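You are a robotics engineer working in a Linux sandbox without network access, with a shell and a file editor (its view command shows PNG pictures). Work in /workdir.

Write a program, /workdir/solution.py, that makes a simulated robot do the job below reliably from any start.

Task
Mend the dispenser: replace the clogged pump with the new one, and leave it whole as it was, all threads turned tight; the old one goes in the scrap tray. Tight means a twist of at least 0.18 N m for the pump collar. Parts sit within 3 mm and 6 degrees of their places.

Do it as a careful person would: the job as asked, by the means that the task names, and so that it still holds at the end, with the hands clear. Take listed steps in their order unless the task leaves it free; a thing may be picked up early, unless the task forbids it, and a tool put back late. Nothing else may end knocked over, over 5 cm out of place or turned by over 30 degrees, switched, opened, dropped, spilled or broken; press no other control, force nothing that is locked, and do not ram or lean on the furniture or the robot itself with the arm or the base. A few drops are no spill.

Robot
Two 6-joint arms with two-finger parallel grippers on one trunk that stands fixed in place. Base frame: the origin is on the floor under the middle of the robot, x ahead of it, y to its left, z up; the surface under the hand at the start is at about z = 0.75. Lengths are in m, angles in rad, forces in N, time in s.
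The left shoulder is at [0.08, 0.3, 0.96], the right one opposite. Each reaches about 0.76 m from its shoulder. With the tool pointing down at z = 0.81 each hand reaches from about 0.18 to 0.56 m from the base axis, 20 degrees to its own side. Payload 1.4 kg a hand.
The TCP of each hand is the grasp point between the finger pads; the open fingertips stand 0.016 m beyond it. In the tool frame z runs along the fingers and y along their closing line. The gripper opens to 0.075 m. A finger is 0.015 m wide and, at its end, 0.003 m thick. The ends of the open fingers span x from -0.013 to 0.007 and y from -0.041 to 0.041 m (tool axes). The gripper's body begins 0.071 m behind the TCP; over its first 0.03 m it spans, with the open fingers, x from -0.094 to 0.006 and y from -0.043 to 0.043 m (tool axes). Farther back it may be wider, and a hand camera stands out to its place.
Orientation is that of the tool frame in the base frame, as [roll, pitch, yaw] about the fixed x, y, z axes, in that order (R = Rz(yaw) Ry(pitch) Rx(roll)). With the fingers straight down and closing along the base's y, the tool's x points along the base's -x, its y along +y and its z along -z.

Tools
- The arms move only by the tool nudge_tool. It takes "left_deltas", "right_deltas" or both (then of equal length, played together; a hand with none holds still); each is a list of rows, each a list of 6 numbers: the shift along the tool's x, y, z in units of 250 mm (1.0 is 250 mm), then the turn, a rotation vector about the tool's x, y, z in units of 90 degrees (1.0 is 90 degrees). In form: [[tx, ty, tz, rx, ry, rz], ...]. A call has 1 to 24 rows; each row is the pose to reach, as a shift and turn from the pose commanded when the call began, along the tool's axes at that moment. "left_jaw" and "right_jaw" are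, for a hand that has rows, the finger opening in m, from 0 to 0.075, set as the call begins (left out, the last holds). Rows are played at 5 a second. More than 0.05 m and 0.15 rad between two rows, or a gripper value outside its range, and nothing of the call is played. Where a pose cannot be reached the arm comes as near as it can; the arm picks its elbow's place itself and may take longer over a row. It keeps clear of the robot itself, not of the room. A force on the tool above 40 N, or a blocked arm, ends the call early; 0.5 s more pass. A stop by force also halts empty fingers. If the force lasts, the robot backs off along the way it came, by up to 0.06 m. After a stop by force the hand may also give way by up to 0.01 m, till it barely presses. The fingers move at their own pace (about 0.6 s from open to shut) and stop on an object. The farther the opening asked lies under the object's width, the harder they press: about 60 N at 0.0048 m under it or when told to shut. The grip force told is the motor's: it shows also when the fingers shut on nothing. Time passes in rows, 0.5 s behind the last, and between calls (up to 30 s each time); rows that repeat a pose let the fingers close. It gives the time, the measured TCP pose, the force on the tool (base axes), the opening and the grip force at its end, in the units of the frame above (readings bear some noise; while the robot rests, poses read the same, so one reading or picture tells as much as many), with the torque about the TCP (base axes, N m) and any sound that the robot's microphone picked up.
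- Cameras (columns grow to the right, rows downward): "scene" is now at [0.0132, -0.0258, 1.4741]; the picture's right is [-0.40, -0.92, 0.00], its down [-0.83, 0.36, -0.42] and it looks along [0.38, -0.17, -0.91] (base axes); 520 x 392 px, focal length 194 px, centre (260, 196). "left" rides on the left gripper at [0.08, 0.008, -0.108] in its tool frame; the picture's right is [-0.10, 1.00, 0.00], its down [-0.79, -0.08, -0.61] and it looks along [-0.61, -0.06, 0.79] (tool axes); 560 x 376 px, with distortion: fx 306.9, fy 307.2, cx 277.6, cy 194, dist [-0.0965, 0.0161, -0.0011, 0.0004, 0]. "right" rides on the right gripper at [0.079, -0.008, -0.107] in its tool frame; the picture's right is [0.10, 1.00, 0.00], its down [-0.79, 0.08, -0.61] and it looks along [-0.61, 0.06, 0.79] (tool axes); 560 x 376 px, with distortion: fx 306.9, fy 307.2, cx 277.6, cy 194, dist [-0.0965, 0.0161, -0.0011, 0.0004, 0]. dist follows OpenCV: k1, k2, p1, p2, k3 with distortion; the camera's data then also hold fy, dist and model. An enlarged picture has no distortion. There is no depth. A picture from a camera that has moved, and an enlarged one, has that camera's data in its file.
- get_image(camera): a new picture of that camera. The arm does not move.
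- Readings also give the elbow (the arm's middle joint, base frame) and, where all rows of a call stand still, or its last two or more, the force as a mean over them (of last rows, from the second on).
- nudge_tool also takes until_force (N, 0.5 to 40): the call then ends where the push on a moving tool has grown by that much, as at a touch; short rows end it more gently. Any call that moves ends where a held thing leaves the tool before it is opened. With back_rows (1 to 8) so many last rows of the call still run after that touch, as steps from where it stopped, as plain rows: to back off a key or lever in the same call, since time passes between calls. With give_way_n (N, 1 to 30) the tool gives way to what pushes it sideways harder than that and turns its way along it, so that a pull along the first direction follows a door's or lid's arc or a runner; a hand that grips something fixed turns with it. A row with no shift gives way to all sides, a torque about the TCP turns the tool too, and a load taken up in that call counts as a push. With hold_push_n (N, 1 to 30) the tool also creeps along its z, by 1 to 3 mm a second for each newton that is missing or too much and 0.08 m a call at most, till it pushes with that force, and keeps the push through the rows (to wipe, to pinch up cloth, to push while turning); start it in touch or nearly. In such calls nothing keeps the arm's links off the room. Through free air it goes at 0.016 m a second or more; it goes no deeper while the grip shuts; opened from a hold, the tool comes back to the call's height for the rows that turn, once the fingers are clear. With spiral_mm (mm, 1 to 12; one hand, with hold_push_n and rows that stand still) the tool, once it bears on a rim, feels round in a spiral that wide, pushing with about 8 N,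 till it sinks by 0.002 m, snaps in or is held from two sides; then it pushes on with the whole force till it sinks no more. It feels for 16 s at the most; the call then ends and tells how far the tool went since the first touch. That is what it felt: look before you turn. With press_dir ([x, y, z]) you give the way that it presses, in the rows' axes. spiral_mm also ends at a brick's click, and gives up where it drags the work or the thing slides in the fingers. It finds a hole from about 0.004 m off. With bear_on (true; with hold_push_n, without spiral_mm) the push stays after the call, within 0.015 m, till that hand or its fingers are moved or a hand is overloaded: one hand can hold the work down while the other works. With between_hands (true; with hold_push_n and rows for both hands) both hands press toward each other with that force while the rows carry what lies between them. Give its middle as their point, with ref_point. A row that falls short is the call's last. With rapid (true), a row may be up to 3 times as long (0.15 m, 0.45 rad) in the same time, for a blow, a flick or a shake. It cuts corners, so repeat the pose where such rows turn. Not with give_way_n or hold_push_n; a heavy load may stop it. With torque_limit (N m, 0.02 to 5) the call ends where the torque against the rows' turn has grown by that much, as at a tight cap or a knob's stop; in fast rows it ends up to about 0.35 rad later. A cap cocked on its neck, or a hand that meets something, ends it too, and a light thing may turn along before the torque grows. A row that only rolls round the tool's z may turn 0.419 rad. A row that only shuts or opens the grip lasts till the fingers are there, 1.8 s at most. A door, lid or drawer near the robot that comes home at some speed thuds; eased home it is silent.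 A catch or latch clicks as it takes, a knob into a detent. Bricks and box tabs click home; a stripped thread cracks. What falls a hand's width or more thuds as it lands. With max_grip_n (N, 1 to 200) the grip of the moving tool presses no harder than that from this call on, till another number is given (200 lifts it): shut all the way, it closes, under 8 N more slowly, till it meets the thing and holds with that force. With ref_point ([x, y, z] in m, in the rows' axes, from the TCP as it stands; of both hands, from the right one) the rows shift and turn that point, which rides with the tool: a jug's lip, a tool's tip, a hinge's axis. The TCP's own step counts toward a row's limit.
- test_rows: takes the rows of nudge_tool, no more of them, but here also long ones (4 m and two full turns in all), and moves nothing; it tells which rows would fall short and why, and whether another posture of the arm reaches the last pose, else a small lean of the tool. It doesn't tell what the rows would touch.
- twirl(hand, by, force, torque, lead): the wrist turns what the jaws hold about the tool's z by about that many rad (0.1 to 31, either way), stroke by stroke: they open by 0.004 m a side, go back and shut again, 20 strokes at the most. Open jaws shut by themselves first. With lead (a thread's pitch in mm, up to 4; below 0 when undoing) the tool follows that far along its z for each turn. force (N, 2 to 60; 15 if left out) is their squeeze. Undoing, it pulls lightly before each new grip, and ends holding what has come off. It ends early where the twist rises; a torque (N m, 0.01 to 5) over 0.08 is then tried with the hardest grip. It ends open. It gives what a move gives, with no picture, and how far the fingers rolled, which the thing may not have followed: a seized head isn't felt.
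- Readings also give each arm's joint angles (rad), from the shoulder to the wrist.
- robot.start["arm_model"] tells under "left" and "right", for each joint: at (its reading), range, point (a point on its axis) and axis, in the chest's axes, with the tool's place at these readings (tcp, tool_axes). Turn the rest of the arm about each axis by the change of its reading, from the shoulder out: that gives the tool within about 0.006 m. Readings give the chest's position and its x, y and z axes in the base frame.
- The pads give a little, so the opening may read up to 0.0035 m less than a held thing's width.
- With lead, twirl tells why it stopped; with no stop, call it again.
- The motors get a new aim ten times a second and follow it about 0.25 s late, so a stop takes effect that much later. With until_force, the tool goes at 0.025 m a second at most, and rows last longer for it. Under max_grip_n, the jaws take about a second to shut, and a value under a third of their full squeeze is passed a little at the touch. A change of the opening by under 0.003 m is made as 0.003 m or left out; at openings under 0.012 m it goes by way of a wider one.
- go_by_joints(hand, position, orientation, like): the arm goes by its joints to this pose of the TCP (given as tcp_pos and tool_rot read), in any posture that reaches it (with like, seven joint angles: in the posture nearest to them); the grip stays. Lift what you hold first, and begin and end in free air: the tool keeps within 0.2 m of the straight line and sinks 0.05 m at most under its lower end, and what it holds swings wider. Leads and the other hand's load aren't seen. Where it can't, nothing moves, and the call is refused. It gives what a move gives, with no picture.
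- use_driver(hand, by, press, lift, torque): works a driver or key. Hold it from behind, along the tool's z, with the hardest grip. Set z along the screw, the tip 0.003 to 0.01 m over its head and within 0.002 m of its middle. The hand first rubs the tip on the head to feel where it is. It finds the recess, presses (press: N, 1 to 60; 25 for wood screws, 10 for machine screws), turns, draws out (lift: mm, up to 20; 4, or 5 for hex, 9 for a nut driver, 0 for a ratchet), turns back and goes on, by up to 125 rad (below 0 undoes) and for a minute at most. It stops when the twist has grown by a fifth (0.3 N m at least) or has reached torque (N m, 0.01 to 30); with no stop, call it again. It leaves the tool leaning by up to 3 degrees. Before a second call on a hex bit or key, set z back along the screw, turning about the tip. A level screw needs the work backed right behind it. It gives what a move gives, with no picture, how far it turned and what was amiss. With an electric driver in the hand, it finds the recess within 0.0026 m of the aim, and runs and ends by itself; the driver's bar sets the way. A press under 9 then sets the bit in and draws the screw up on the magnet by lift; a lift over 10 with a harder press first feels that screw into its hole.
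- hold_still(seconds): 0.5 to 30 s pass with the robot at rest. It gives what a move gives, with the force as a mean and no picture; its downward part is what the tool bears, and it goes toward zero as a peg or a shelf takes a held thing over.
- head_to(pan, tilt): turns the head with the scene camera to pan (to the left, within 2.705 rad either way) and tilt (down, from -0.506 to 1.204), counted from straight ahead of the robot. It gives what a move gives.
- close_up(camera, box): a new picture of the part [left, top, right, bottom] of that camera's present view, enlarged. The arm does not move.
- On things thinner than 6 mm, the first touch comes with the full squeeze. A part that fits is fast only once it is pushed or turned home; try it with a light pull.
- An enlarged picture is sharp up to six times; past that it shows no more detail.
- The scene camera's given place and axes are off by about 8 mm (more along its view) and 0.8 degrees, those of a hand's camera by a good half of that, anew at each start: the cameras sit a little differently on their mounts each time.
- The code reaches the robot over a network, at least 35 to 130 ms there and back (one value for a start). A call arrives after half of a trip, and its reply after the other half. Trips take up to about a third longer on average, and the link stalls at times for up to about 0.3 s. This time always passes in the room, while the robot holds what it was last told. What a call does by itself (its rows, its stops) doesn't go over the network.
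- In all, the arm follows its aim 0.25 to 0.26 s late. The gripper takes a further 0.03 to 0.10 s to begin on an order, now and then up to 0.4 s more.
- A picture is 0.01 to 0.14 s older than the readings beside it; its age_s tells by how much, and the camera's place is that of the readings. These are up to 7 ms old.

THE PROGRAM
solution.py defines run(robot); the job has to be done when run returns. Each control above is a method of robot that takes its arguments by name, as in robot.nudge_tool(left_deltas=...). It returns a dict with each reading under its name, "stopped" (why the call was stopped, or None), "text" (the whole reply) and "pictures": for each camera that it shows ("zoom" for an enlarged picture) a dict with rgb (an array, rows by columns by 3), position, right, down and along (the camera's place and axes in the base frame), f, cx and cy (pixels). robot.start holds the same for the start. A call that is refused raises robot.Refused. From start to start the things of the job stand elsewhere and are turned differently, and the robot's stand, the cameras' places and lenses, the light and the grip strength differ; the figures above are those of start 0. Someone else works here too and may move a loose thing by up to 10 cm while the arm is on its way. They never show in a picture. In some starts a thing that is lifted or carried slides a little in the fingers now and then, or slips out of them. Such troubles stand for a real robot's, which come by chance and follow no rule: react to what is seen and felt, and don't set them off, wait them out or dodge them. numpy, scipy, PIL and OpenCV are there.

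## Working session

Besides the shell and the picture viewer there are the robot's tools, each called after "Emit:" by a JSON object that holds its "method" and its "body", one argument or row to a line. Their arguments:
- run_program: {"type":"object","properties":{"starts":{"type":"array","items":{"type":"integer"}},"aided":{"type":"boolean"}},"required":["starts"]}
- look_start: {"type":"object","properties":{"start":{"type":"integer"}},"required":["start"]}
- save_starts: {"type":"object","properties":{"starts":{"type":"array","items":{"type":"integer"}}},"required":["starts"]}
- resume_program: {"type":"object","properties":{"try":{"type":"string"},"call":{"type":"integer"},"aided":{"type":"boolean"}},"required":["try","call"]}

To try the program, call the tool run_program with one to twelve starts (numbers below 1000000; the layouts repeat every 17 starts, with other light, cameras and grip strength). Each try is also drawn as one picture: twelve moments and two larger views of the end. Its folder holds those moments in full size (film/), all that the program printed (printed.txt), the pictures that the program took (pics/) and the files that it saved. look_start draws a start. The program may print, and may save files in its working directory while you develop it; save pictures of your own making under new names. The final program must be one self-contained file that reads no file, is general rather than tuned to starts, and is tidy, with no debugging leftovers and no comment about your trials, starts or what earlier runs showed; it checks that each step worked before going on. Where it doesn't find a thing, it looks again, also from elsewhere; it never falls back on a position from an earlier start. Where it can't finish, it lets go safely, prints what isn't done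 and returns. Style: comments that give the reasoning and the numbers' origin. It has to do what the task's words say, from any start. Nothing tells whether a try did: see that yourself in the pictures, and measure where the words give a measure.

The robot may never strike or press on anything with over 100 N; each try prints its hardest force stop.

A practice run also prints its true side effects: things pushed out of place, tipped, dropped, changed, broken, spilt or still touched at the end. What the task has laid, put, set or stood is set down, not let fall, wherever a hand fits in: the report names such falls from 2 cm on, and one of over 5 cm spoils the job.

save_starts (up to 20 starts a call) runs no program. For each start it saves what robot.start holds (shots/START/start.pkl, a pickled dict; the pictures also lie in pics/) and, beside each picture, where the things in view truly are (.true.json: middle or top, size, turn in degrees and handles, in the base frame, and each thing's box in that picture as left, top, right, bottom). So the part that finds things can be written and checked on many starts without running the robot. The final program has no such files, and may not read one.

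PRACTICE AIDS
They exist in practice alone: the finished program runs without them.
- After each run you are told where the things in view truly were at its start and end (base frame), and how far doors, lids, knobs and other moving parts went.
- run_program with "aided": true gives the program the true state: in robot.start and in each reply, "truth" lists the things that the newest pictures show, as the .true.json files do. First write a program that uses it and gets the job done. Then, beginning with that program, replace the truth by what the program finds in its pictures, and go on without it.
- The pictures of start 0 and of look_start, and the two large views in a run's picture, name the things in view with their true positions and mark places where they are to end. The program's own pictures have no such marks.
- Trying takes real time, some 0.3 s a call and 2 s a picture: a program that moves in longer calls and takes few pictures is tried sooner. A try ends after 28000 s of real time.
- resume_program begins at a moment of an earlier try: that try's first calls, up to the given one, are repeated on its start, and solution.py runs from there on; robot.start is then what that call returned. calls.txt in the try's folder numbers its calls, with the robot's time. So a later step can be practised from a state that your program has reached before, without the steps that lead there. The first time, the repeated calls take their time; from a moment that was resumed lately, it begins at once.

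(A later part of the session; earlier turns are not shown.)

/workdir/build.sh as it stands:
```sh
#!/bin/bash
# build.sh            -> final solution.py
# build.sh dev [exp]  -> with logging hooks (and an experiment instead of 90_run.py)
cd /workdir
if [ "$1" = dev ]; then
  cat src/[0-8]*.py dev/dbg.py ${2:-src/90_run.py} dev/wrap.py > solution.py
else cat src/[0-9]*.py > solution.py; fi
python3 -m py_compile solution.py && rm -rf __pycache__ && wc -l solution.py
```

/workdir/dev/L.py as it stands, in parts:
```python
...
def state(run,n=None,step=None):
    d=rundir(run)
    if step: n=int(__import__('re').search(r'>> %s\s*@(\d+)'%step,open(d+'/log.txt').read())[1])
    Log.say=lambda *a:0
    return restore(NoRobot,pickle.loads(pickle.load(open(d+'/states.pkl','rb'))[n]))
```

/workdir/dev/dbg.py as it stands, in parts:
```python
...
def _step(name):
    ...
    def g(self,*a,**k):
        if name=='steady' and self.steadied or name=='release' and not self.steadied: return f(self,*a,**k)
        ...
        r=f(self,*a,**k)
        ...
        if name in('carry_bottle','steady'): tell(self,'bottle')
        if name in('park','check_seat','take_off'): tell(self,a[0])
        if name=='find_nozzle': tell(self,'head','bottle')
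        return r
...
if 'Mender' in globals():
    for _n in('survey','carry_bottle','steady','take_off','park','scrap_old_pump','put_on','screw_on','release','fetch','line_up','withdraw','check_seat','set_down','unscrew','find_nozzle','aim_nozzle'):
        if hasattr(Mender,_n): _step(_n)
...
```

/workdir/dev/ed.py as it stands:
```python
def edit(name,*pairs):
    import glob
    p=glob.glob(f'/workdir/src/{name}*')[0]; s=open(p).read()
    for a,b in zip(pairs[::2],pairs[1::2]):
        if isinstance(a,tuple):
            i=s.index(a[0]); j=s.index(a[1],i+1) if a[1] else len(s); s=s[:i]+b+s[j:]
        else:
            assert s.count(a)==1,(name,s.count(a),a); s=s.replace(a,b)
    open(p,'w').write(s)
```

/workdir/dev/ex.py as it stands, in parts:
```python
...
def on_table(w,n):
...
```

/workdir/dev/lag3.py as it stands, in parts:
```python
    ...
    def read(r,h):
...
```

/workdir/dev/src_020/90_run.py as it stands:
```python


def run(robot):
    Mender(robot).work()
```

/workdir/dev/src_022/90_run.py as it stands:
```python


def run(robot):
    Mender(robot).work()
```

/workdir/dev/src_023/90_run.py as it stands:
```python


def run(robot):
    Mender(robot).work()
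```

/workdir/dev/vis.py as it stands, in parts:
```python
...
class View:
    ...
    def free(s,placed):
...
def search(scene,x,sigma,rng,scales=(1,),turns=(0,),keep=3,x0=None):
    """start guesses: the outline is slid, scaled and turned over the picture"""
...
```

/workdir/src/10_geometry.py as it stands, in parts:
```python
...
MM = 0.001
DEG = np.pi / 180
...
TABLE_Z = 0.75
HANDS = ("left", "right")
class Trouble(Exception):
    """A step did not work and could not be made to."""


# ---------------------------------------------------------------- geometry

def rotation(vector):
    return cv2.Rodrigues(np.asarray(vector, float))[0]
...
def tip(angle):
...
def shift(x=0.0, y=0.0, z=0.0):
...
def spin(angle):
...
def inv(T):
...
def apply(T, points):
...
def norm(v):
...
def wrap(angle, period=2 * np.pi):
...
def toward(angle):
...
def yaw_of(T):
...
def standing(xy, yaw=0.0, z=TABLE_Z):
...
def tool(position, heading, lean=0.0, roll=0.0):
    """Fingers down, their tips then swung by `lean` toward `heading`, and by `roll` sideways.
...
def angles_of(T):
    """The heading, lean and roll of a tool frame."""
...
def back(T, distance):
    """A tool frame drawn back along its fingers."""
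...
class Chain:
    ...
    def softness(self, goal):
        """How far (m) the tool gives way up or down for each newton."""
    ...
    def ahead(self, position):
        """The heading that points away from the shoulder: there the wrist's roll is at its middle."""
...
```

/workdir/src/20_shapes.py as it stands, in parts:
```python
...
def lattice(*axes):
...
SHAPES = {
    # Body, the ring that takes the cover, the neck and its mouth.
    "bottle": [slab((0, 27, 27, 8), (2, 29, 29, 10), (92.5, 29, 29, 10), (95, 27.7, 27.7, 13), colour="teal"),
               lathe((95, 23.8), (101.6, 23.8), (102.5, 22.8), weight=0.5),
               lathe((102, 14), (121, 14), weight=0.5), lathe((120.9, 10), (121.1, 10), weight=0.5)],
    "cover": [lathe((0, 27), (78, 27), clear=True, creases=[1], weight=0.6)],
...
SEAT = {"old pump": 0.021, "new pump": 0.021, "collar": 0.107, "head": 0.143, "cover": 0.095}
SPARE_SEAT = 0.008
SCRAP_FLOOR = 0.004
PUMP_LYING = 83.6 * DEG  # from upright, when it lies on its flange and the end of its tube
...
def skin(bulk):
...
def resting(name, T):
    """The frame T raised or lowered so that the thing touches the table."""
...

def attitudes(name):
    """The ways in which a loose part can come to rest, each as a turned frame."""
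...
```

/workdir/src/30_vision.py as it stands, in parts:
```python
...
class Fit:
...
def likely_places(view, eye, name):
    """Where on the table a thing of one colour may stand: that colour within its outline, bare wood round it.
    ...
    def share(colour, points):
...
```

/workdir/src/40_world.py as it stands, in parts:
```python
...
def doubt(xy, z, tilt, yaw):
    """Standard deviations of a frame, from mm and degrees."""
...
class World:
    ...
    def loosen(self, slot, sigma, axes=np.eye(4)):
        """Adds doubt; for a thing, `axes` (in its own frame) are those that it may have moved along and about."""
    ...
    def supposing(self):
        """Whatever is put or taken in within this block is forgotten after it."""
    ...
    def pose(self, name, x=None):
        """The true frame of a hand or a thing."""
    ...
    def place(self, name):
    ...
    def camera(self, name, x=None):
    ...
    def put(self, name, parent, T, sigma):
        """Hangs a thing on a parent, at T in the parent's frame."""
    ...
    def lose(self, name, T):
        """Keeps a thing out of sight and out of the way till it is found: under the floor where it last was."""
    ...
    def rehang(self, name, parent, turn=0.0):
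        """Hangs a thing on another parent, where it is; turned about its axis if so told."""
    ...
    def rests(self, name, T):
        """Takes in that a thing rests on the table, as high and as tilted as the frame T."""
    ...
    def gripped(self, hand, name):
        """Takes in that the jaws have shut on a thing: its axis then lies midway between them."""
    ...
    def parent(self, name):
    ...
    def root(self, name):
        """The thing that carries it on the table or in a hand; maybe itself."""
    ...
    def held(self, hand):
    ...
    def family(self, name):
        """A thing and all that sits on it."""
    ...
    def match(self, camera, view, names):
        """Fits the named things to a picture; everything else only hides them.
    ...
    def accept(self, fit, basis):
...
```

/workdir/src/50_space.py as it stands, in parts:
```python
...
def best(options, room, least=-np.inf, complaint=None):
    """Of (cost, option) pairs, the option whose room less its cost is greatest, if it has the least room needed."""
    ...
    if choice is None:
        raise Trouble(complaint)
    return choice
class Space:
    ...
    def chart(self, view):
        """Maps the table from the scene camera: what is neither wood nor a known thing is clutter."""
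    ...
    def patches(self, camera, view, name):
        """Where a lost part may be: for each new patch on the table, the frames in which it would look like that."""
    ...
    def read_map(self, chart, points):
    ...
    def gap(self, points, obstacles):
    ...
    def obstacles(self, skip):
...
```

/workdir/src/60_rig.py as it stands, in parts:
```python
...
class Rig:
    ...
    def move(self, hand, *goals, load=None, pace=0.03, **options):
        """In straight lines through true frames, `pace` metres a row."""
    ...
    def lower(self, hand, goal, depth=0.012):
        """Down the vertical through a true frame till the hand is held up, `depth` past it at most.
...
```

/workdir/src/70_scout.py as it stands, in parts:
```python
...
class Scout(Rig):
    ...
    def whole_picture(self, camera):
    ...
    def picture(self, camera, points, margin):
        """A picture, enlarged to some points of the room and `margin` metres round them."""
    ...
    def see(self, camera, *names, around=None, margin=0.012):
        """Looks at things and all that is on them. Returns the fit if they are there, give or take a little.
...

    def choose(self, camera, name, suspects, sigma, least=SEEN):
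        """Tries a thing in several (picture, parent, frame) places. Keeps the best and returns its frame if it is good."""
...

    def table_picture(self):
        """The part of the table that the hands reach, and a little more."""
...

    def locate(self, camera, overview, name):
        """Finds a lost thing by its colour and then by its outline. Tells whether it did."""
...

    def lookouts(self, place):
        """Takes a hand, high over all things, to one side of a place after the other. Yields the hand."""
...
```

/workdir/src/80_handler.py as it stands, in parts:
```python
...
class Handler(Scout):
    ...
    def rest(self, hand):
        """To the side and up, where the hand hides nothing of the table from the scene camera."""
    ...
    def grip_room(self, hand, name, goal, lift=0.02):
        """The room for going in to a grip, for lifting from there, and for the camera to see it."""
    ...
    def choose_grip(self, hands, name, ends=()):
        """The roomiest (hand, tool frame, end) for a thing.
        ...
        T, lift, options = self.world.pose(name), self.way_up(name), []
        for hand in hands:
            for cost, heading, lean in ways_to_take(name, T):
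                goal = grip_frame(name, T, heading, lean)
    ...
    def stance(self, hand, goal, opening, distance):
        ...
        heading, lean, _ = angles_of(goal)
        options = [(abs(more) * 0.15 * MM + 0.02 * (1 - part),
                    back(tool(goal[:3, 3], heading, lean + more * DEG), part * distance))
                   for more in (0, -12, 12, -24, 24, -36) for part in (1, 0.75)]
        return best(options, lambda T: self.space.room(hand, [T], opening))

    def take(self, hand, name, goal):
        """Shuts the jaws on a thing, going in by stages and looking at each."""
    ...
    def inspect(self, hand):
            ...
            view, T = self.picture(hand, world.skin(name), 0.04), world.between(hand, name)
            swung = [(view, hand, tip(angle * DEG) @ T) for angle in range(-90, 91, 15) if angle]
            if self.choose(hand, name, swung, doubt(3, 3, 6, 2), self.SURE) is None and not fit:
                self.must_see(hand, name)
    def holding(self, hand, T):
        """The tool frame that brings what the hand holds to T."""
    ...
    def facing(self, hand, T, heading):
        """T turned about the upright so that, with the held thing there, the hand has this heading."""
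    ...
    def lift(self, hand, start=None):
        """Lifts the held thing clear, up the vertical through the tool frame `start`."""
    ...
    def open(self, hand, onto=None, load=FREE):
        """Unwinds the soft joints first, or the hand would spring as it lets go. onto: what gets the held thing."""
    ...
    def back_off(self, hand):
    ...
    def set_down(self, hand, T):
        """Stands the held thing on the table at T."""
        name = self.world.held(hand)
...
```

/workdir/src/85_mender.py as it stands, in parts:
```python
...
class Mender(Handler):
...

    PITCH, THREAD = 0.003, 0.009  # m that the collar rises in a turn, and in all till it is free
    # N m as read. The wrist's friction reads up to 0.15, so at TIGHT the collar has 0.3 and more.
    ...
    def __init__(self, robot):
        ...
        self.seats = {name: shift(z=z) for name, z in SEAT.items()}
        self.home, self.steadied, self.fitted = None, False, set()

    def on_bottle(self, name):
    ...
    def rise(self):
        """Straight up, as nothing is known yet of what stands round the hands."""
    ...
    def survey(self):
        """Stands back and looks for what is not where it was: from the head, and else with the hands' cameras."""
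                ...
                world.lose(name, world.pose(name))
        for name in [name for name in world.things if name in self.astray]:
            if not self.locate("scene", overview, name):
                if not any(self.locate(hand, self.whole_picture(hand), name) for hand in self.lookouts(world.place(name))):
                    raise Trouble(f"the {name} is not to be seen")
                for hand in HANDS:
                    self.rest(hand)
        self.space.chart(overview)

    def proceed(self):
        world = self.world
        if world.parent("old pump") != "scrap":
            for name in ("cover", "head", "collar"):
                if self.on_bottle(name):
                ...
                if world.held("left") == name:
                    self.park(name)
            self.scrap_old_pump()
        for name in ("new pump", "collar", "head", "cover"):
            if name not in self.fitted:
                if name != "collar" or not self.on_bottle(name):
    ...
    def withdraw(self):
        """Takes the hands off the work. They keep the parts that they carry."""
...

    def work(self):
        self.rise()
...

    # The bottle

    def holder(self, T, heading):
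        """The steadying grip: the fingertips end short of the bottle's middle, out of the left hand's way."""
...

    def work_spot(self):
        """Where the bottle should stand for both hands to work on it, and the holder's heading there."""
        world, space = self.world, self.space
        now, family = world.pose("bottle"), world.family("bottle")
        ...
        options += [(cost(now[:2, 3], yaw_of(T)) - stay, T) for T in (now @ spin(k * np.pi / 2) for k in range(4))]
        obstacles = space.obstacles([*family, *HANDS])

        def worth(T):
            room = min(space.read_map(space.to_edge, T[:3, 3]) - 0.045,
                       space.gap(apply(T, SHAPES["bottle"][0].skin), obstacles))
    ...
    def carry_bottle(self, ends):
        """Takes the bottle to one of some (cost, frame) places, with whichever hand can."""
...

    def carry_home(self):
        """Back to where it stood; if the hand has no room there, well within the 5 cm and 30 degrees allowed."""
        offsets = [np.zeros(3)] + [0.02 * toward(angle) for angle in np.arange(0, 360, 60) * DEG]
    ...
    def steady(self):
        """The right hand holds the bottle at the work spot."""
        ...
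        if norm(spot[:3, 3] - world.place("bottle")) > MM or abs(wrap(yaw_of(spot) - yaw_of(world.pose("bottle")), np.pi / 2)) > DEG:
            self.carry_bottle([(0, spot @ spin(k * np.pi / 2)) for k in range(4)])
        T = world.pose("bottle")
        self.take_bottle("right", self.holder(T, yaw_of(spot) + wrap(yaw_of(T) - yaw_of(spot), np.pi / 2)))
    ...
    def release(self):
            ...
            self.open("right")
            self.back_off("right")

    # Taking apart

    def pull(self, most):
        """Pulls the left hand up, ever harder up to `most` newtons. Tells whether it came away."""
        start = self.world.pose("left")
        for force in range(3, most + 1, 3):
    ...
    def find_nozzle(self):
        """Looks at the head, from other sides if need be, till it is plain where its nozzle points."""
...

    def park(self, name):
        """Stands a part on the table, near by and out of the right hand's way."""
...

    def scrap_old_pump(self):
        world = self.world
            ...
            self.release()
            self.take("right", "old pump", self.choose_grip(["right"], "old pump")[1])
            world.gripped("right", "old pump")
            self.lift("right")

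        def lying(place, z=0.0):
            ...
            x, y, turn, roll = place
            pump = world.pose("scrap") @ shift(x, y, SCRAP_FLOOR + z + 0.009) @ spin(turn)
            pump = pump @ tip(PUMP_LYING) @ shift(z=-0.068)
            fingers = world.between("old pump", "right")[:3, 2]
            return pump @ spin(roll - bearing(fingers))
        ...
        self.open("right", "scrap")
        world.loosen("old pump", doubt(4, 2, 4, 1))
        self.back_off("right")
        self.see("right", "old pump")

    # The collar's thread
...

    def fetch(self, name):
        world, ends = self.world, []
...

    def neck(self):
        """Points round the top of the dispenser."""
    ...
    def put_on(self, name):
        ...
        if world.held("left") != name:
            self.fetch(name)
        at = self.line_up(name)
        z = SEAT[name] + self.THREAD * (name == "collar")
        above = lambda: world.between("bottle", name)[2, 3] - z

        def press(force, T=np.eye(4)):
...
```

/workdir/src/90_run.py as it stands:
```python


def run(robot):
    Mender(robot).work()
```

```bash
cd /workdir/dev; cat > mc.py <<'EOF'
from L import *
import re
rng=np.random.default_rng(int(sys.argv[1])); tally=Counter()
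for d in sorted(glob.glob('/workdir/runs/02[23]*'))[int(sys.argv[1])%2::2]:
    run=d.split('/')[-1]
    for name in('collar','head','cover'):
        if not re.search('>> fetch '+name,open(d+'/log.txt').read()): continue
        for k in range(5):
            m=state(run,step='fetch '+name); w=m.world; sp=m.space; T=w.pose(name); r=SHAPES[name][0].points[:,0].max()
            while True:
                N=shift(*rng.uniform(.05,.1)*toward(rng.uniform(0,7)))@T
                if sp.read_map(sp.to_edge,N[:3,3])>r and sp.gap(apply(N,SHAPES[name][0].skin),sp.obstacles([name,'left']))>.005: break
            w.put(name,None,N,doubt(1,1,1,1))
            ends=[(0,w.pose('bottle')@m.seats['head'])] if name=='head' else []
            def can(hands,ends=()):
                try: m.choose_grip(hands,name,ends); return True
                except Trouble: return False
            res='ok' if can(['left'],ends) else 'noend' if ends and can(['left']) else None
            if not res:
                w.read['right']=tool([.26,-.42,1],-.5,.4); w.rehang('bottle',None) if 0 else w.put('bottle',None,state(run,step='fetch '+name).world.pose('bottle'),doubt(1,1,1,1))
                res='released' if can(['left']) else 'right' if can(['right']) else None
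            if not res:
                res='none'
                for o in('cover','head','bottle','spares'):
                    if o!=name and w.parent(o) is None:
                        with w.supposing():
                            w.lose(o,w.pose(o))
                            if can(['left']): res='move '+o; break
                print(run,name,N[:2,3].round(3),res,{o:(w.place(o)[:2]-N[:2,3]).round(3).tolist() for o in('cover','head','bottle','spares') if o!=name and w.parent(o) is None and norm(w.place(o)-N[:3,3])<.12})
            tally[name,res]+=1
print(sorted(tally.items()))
EOF
(timeout 560 python3 mc.py 0 > /tmp/o0 2>&1 & timeout 560 python3 mc.py 1 > /tmp/o1 2>&1; wait); cat /tmp/o0 /tmp/o1
```

```text
022_start34 collar [0.19 0.15] none {}
022_start34 head [0.23 0.26] none {}
022_start34 head [0.33 0.29] move cover {'cover': [0.04, 0.037]}
022_start34 head [0.23 0.28] none {}
022_start39 head [0.37 0.35] move cover {'cover': [-0.032, 0.03], 'spares': [0.106, -0.001]}
022_start42 head [0.38 0.25] move cover {'cover': [-0.018, 0.055], 'spares': [0.033, -0.086]}
023_start10 head [0.37 0.37] move cover {'cover': [0.003, 0.044]}
023_start13 collar [0.3  0.17] move bottle {'head': [0.059, 0.079], 'bottle': [0.058, -0.029]}
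023_start13 head [0.3  0.32] move cover {'cover': [0.052, 0.025]}
023_start13 head [0.31 0.3 ] move cover {'cover': [0.042, 0.038]}
023_start777001 collar [0.2  0.17] none {}
[(('collar', 'move bottle'), 1), (('collar', 'none'), 2), (('collar', 'ok'), 35), (('collar', 'released'), 7), (('cover', 'ok'), 40), (('head', 'move cover'), 6), (('head', 'none'), 2), (('head', 'ok'), 35), (('head', 'released'), 2)]
022_start38 head [0.32 0.37] move cover {'cover': [0.026, 0.049]}
022_start43 head [0.34 0.38] move cover {'cover': [0.037, 0.037]}
023_start16 collar [0.31 0.17] move bottle {'head': [0.01, 0.095], 'bottle': [0.059, -0.024]}
023_start16 head [0.38 0.21] move bottle {'bottle': [0.0, -0.067], 'spares': [0.062, 0.079]}
023_start16 head [0.36 0.22] move bottle {'bottle': [0.013, -0.069], 'spares': [0.075, 0.076]}
023_start16 head [0.36 0.34] move cover {'cover': [-0.05, 0.012], 'spares': [0.076, -0.041]}
023_start480121 head [0.33 0.2 ] move bottle {'bottle': [0.036, -0.061]}
[(('collar', 'move bottle'), 1), (('collar', 'ok'), 28), (('collar', 'released'), 1), (('cover', 'ok'), 20), (('head', 'move bottle'), 3), (('head', 'move cover'), 3), (('head', 'ok'), 19)]
```

```bash
cd /workdir/dev; cat > /tmp/e4.py <<'EOF'
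from ed import edit
edit('80',
'''        up, short = 72 if name == "cover" else 20, 0
''','''        up, short = 72 if name == "cover" else 20, 0.25 * max(lean / DEG - 22, 0)
''',
'''def ways_to_take(name, T):
    """(cost, heading, lean) of the grips on a thing that stands at T."""
''','''def ways_to_take(name, T, anyhow):
    """(cost, heading, lean) of the grips on a thing that stands at T.

    anyhow: also those that serve only to get a part out of a tight place."""
''',
'''    return [(cost + k * 3 * MM''','''    if anyhow:
        leans = 12, 24, 0, 36, -12, 46, -24
    return [(cost + k * 3 * MM''',
'def choose_grip(self, hands, name, ends=()):','def choose_grip(self, hands, name, ends=(), anyhow=False):',
'ways_to_take(name, T):\n                goal','ways_to_take(name, T, anyhow):\n                goal')
edit('50',
'self.obstacles([*skip, *HANDS]))','self.obstacles([*skip, *HANDS, "cover"]))',
'as far as things are concerned."""','as far as things block the view."""')
EOF
PYTHONPATH=. python3 /tmp/e4.py
python3 - <<'EOF'
s=open('mc.py').read()
s=s.replace("def can(hands,ends=()):","def can(hands,ends=(),a=False):").replace("m.choose_grip(hands,name,ends)","m.choose_grip(hands,name,ends,a)")
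s=s.replace("'right' if can(['right']) else None","'anyhow' if can(['left'],(),True) else 'right' if can(['right'],(),True) else None").replace("if can(['left']): res='move","if can(['left'],(),True): res='move").replace("range(5)","range(10)")
open('mc.py','w').write(s)
EOF
(timeout 560 python3 mc.py 0 > /tmp/o0 2>&1 & timeout 560 python3 mc.py 1 > /tmp/o1 2>&1; wait); cat /tmp/o0 /tmp/o1
```

```text
022_start34 head [0.33 0.31] move cover {'cover': [0.04, 0.018]}
022_start34 head [0.36 0.27] move cover {'cover': [0.016, 0.055], 'spares': [0.066, -0.071]}
022_start37 head [0.36 0.2 ] move bottle {'cover': [-0.011, 0.114], 'bottle': [-0.007, -0.056]}
022_start39 head [0.3  0.35] move cover {'cover': [0.043, 0.029]}
022_start42 head [0.3  0.29] move cover {'cover': [0.061, 0.014]}
023_start13 head [0.35 0.2 ] move bottle {'bottle': [0.0, -0.054]}
[(('collar', 'anyhow'), 6), (('collar', 'ok'), 73), (('collar', 'released'), 11), (('cover', 'ok'), 80), (('head', 'anyhow'), 9), (('head', 'move bottle'), 2), (('head', 'move cover'), 4), (('head', 'ok'), 74), (('head', 'released'), 1)]
023_start912345 head [0.37 0.29] move cover {'cover': [-0.044, 0.056], 'spares': [0.084, -0.008]}
[(('collar', 'anyhow'), 4), (('collar', 'ok'), 50), (('collar', 'released'), 6), (('cover', 'ok'), 40), (('head', 'anyhow'), 8), (('head', 'move cover'), 1), (('head', 'ok'), 39), (('head', 'released'), 2)]
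```

```bash
cd /workdir/dev; cat > /tmp/e5.py <<'EOF'
from ed import edit
edit('10',
'''    """A step did not work and could not be made to."""
''','''    """A step did not work and could not be made to."""


class NoRoom(Trouble):
    """None of the ways to do a step is free."""
''')
edit('50','        raise Trouble(complaint)','        raise NoRoom(complaint)')
edit('70',
('    def choose(self','    def table_picture('),'''    def choose(self, camera, name, suspects, least=SEEN):
        """Tries a thing in several places. Keeps the best and returns its frame, if one is good.

        suspects: (picture, parent, frame, doubt) of each."""
        world, tries = self.world, []
        with world.supposing():
            for view, *place in suspects:
                world.put(name, *place)
                fit, basis = world.match(camera, view, world.family(world.root(name)))
                if min(fit.found, fit.share[name]) > least and fit.gain[name] > 6:
                    tries.append((fit.gain[name] - 0.5 * fit.z @ fit.z, place, fit, basis))
        if not tries:
            return None
        _, place, fit, basis = max(tries, key=lambda entry: entry[0])
        world.put(name, *place)
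        world.accept(fit, basis)
        self.astray.discard(name)
        return place[1]

''',
('    def locate(self','    def lookouts('),'''    def on_table(self, camera, overview, name):
        """Suspects for a lost thing, picked by colour, each place in a picture that is enlarged to it."""
        world, places = self.world, []
        if SHAPES[name][0].colour:
            for T in likely_places(overview, world.camera(camera), name):
                if name == "bottle":  # of a square's four like turns, the last known one is kept
                    off = yaw_of(world.pose(name)) - yaw_of(T)
                    T = T @ spin(off - wrap(off, np.pi / 2))
                places.append([T @ spin(turn * DEG) for turn in range(-45, 45, 15)])  # a fit mends 8 degrees
        else:
            places = self.space.patches(camera, overview, name)
        for frames in places:
            view = self.picture(camera, skin([(solid, T) for T in frames for solid in SHAPES[name]]), 0.04)
            # The height is left loose at first: an outline that is 1 % too large would put it 7 mm too near.
            yield from ((view, None, T, doubt(10, 5, 0.5, 8)) for T in frames)

    def fallen_back(self, camera, name):
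        """Suspects for a part that may have dropped onto the bottle or into the block that it was over."""
        world, last = self.world, self.world.pose(name)
        for parent, z in (("bottle", SEAT.get(name)), ("spares", SPARE_SEAT if name == "new pump" else None)):
            if z and norm((last - world.pose(parent))[:2, 3]) < 0.04:
                view = self.picture(camera, world.skin(*world.family(parent)), 0.03)
                turn = spin(yaw_of(last) - yaw_of(world.pose(parent)))
                yield from ((view, parent, shift(z=z + more) @ turn, doubt(1, 3, 3, 5)) for more in (0, 0.01))

    def in_scrap(self, camera):
        """Suspects for the old pump in the scrap tray."""
        view = self.picture(camera, self.world.skin("scrap"), 0.01)
        return [(view, "scrap", lying_in_scrap(0, 0, turn * DEG), doubt(18, 18, 1, 1) * [0.1, 1, 1, 8, 1, 1])
                for turn in range(0, 360, 15)]

    def locate(self, camera, overview, name):
        """Looks for a lost thing wherever it may be. Tells whether it was found."""
        suspects = [*self.on_table(camera, overview, name), *self.fallen_back(camera, name)]
        T = self.choose(camera, name, suspects + (self.in_scrap(camera) if name == "old pump" else []))
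        if T is not None and self.world.parent(name) is None:
            self.world.loosen(name, doubt(3, 3, 0, 2))
            self.world.rests(name, T)
        return T is not None

''',
'doubt(18, 18, 1, 1) * [0.1, 1, 1, 8, 1, 1]','np.array([2 * MM, 0.018, 0.018, 8 * DEG, DEG, DEG])')
edit('20',
'''def attitudes(name):''','''def lying_in_scrap(x, y, turn):
    """The frame, in the tray's, of a pump that lies with its middle over (x, y); that is 9 mm off the floor."""
    return shift(x, y, SCRAP_FLOOR + 0.009) @ spin(turn) @ tip(PUMP_LYING) @ shift(z=-0.068)


def attitudes(name):''')
edit('80',
'''            swung = [(view, hand, tip(angle * DEG) @ T) for angle in range(-90, 91, 15) if angle]
            if self.choose(hand, name, swung, doubt(3, 3, 6, 2), self.SURE) is None and not fit:''',
'''            swung = [(view, hand, tip(angle * DEG) @ T, doubt(3, 3, 6, 2)) for angle in range(-90, 91, 15) if angle]
            if self.choose(hand, name, swung, self.SURE) is None and not fit:''',
'''        options = [(abs(more) * 0.15 * MM + 0.02 * (1 - part),
                    back(tool(goal[:3, 3], heading, lean + more * DEG), part * distance))
                   for more in (0, -12, 12, -24, 24, -36) for part in (1, 0.75)]
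        return best(options, lambda T: self.space.room(hand, [T], opening))
''','''        options = [(abs(more) * 0.15 * MM + 0.02 * abs(1 - part),
                    back(tool(goal[:3, 3], heading, lean + more * DEG), part * distance))
                   for more in (0, -12, 12, -24, 24, -36) for part in (1, 0.75, 2)]
        return best(options, lambda T: self.space.room(hand, [T], opening), -3 * MM, f"the {hand} hand has no way in")
''',
'''        for hand in hands:
            for cost''','''        for hand in (hand for hand in hands if not self.world.held(hand)):
            for cost''',
'''        """Stands the held thing on the table at T."""''','''        """Sets the held thing on the table at T."""''')
edit('85',
'''        self.home, self.steadied, self.fitted = None, False, set()
''','''        self.home, self.steadied, self.fitted, self.searches = None, False, set(), Counter()
''',
('        for name in [name for name in world.things if name in self.astray]:','        self.space.chart('),
'''        for name in [name for name in world.things if name in self.astray]:
            self.searches[name] += 1  # if it is lost a second time, the head's camera may have erred
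            if self.searches[name] % 2 and self.locate("scene", overview, name):
                continue
            found = any(self.locate(hand, self.whole_picture(hand), name) for hand in self.lookouts(world.place(name)))
            for hand in HANDS:
                self.rest(hand)
            if not (found or self.locate("scene", overview, name) or name == "old pump"):  # the rest can go on without it
                raise Trouble(f"the {name} is not to be seen")
''',
'''        if world.parent("old pump") != "scrap":
''','''        if world.parent("old pump") != "scrap" and "old pump" not in self.astray:
''',
'''                    self.park(name)
''','''                    self.park("left")
''',
('    def work(self):','    # The bottle'),'''    def let_go(self, hand):
        """Puts down what a hand still has: properly if it can be, else as low as the hand gets where it is."""
        with suppress(Trouble):
            return self.park(hand)
        name = self.world.held(hand)
        if name:
            T = resting(name, self.world.pose(name))
            with suppress(Trouble):
                self.lower(hand, self.holding(hand, T))
            self.open(hand)
            self.back_off(hand)

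    def work(self):
        """Goes on after each trouble, till the same one has come four times or there were twelve in all."""
        troubles = Counter()
        while max(troubles.values(), default=0) < 4 and sum(troubles.values()) < 12:
            try:
                if not troubles:
                    self.rise()
                self.survey()
                # A part that twice wouldn't go where it should is taken afresh.
                if max(troubles.values(), default=0) == 2 and self.world.held("left") in ("cover", "head", "collar"):
                    self.park("left")
                self.proceed()
                break
            except Trouble as trouble:
                print(f"{trouble}; looking again")
                troubles[str(trouble)] += 1
                self.withdraw()
        for hand in filter(self.world.held, HANDS):
            with suppress(Trouble):
                self.let_go(hand)
                self.rest(hand)
        undone = [f"the {name} is not fitted" for name in self.STACK if name not in self.fitted]
        if self.world.parent("old pump") != "scrap":
            undone.append("the old pump was not seen in the scrap tray")
        print("not done: " + "; ".join(undone) if undone else "the dispenser is mended")

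''',
'''        for name in ("new pump", "collar", "head", "cover"):
''','''        for name in self.STACK:
''',
'''    PITCH, THREAD =''','''    STACK = "new pump", "collar", "head", "cover"
    PITCH, THREAD =''',
'''    def work_spot(self):
        """Where the bottle should stand for both hands to work on it, and the holder's heading there."""
''','''    def work_spot(self, clear_of=None):
        """Where the bottle should stand for both hands to work on it, turned to the holder's heading there."""
''',
'''        obstacles = space.obstacles([*family, *HANDS])

        def worth(T):
''','''        if clear_of:
            options = [(cost, T) for cost, T in options if norm(T[:3, 3] - world.place(clear_of)) > 0.1]
        obstacles = space.obstacles([*family, *HANDS])

        def worth(T):
''',
('    def carry_home(self):','        """Back to where'),'''    def carry_to(self, spot):
        self.carry_bottle([(0, spot @ spin(k * np.pi / 2)) for k in range(4)])

    def carry_home(self):
''',
'''            self.carry_bottle([(0, spot @ spin(k * np.pi / 2)) for k in range(4)])
        T = world''','''            self.carry_to(spot)
        T = world''',
('    def park(self','    def scrap_old_pump('),'''    def park(self, hand):
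        """Stands the held part on the table, near the bottle and on the side where the left hand works."""
        world, space, name = self.world, self.space, self.world.held(hand)
        bottle, radius = world.place("bottle"), SHAPES[name][0].points[:, 0].max()
        places = lattice(np.arange(0.25, 0.52, 0.015), np.arange(-0.1, 0.55, 0.015)).reshape(-1, 2)
        places = places[(space.read_map(space.to_edge, places) > radius + 0.02) & ("pump" not in name)]
        # The cover is tall, so it goes farther off and leaves the near room to the others.
        liked = bottle[:2] + ([0, 0.27] if name == "cover" else [0, 0.14])
        options = [(0.05 * norm(xy - liked) + 0.02 * (xy[1] < bottle[1] + 0.06) + 2 * MM * abs(off),
                    (xy, world.chains[hand].ahead(xy) + off))
                   for xy in places if norm(xy - world.chains["left"].base[:2]) < 0.46  # its reach, pointing down
                   for off in np.arange(-80, 81, 20) * DEG]
        obstacles, load = space.obstacles([hand, name]), SHAPES[name][0].skin
        frame_of = lambda option: self.facing(hand, standing(option[0]), option[1])

        def worth(option):
            room = space.gap(load + [*option[0], TABLE_Z], obstacles) - 0.015
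            return room if room < 0 else min(room, self.grip_room(hand, name, self.holding(hand, frame_of(option)), 0.06))

        self.set_down(hand, frame_of(best(options, worth, 0, f"there is no room to put the {name} down")))

''',
'''            pump = world.pose("scrap") @ shift(x, y, SCRAP_FLOOR + z + 0.009) @ spin(turn)
            pump = pump @ tip(PUMP_LYING) @ shift(z=-0.068)
''','''            pump = shift(z=z) @ world.pose("scrap") @ lying_in_scrap(x, y, turn)
''',
'''            self.take("right", "old pump", self.choose_grip(["right"], "old pump")[1])
            world.gripped("right", "old pump")
            self.lift("right")
''','''            self.pick("right", "old pump", self.choose_grip(["right"], "old pump")[1])
''',
'''        world.loosen("old pump", doubt(4, 2, 4, 1))
        self.back_off("right")
        self.see("right", "old pump")
''','''        self.back_off("right")
        self.move("right", back(world.pose("right"), 0.03))
        if self.choose("right", "old pump", self.in_scrap("right")) is None:
            world.rehang("old pump", None)
            self.astray.add("old pump")
            raise Trouble("the old pump is not to be seen in the scrap tray")
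''',
('    def fetch(self','    def neck('),'''    def pick(self, hand, name, goal):
        self.take(hand, name, goal)
        self.world.gripped(hand, name)
        self.lift(hand)

    def repark(self, name):
        """Takes a part however it can be taken, and sets it where there is room."""
        hand, goal, _ = self.choose_grip(HANDS, name, anyhow=True)
        self.pick(hand, name, goal)
        self.park(hand)
        self.rest(hand)

    def make_room(self, name):
        """One step toward a grip on a part that has come to a tight place: the holder, the part or its neighbour goes."""
        world = self.world
        self.rest("left")
        if self.steadied:
            self.release()
            return self.rest("right")
        try:
            self.repark(name)
        except NoRoom:
            others = [other for other in ("bottle", *self.STACK) if other != name and world.parent(other) is None]
            other = min(others, key=lambda other: norm(world.place(other) - world.place(name)))
            if world.held("left") or world.held("right") or norm(world.place(other) - world.place(name)) > 0.12:
                raise
            self.carry_to(self.work_spot(name)) if other == "bottle" else self.repark(other)

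    def fetch(self, name):
        world, ends = self.world, []
        if name == "head":  # best so that it can go on with its nozzle as it was
            ends = [(0.01 * abs(turn), world.pose("bottle") @ self.seats[name] @ spin(turn))
                    for turn in np.arange(-180, 180, 45) * DEG]
        for _ in range(4):
            try:
                if name == "head":
                    self.find_nozzle()
                return self.pick("left", name, self.choose_grip(["left"], name, ends)[1])
            except NoRoom:
                if world.held("left") or world.parent(name):
                    raise
                self.make_room(name)
        raise Trouble(f"the {name} can't be taken")

''',
'''            self.fetch(name)
        at = self''','''            self.fetch(name)
        if not self.steadied:
            self.rest("left")
            self.steady()
        at = self''')
EOF
PYTHONPATH=. python3 /tmp/e5.py
sed -i "s/'find_nozzle','aim_nozzle')/'find_nozzle','aim_nozzle','make_room','repark','let_go','locate')/; s/if name in('park','check_seat','take_off'): tell(self,a\[0\])/if name in('check_seat','take_off','repark'): tell(self,a[0])\n        if name=='locate': tell(self,a[2])/" dbg.py
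cat > t11.py <<'EOF'
from L import *
for run in('023_start11','023_start14'[:0] or '023_start12','023_start10','023_start13','023_start16'):
    m=state(run,step='steady '); t=time.time(); spot=m.work_spot(); w=m.world
    h,g,e=m.choose_grip(HANDS,'bottle',[(0,spot@spin(k*np.pi/2)) for k in range(4)])
    print(run,w.place('bottle'),spot[:2,3],h,np.array(angles_of(g))/DEG,m.grip_room(h,'bottle',g)*1e3,4.5e3*w.chains[h].softness(g),np.array(angles_of(e@inv(w.pose('bottle'))@g))/DEG,'%.1fs'%(time.time()-t), .8*.055/w.chains['right'].softness(m.holder(spot,yaw_of(spot))))
EOF
python3 t11.py
```

```text
023_start11 [0.54 0.24 0.75] [0.36 0.14] left [-50.12  58.     0.  ] 20.194214469894508 24.911349892607443 [-55.  58.   0.] 3.5s 5.090242785829433
023_start12 [ 0.4  -0.11  0.75] [0.36 0.07] left [-50.28  68.     0.  ] 13.878533025766714 40.501854394684436 [27.5 68.   0. ] 6.2s 6.097562199107465
023_start10 [0.46 0.22 0.75] [0.36 0.14] left [25.82 58.    0.  ] 25.0 21.072108757654103 [-55.    58.     0.01] 3.8s 5.089823791066931
023_start13 [0.49 0.07 0.75] [0.36 0.14] right [17.7 58.   0. ] 18.99767108037856 35.568056882276714 [35.   58.01  0.02] 3.9s 5.086829522610018
023_start16 [0.37 0.15 0.75] [0.36 0.14] right [17.53 78.    0.  ] 21.186429856902485 33.3873242049379 [35.   77.99  0.01] 3.8s 5.088632562718088
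```

```bash
cd /workdir; ./build.sh dev
```

```text
2170 solution.py
```

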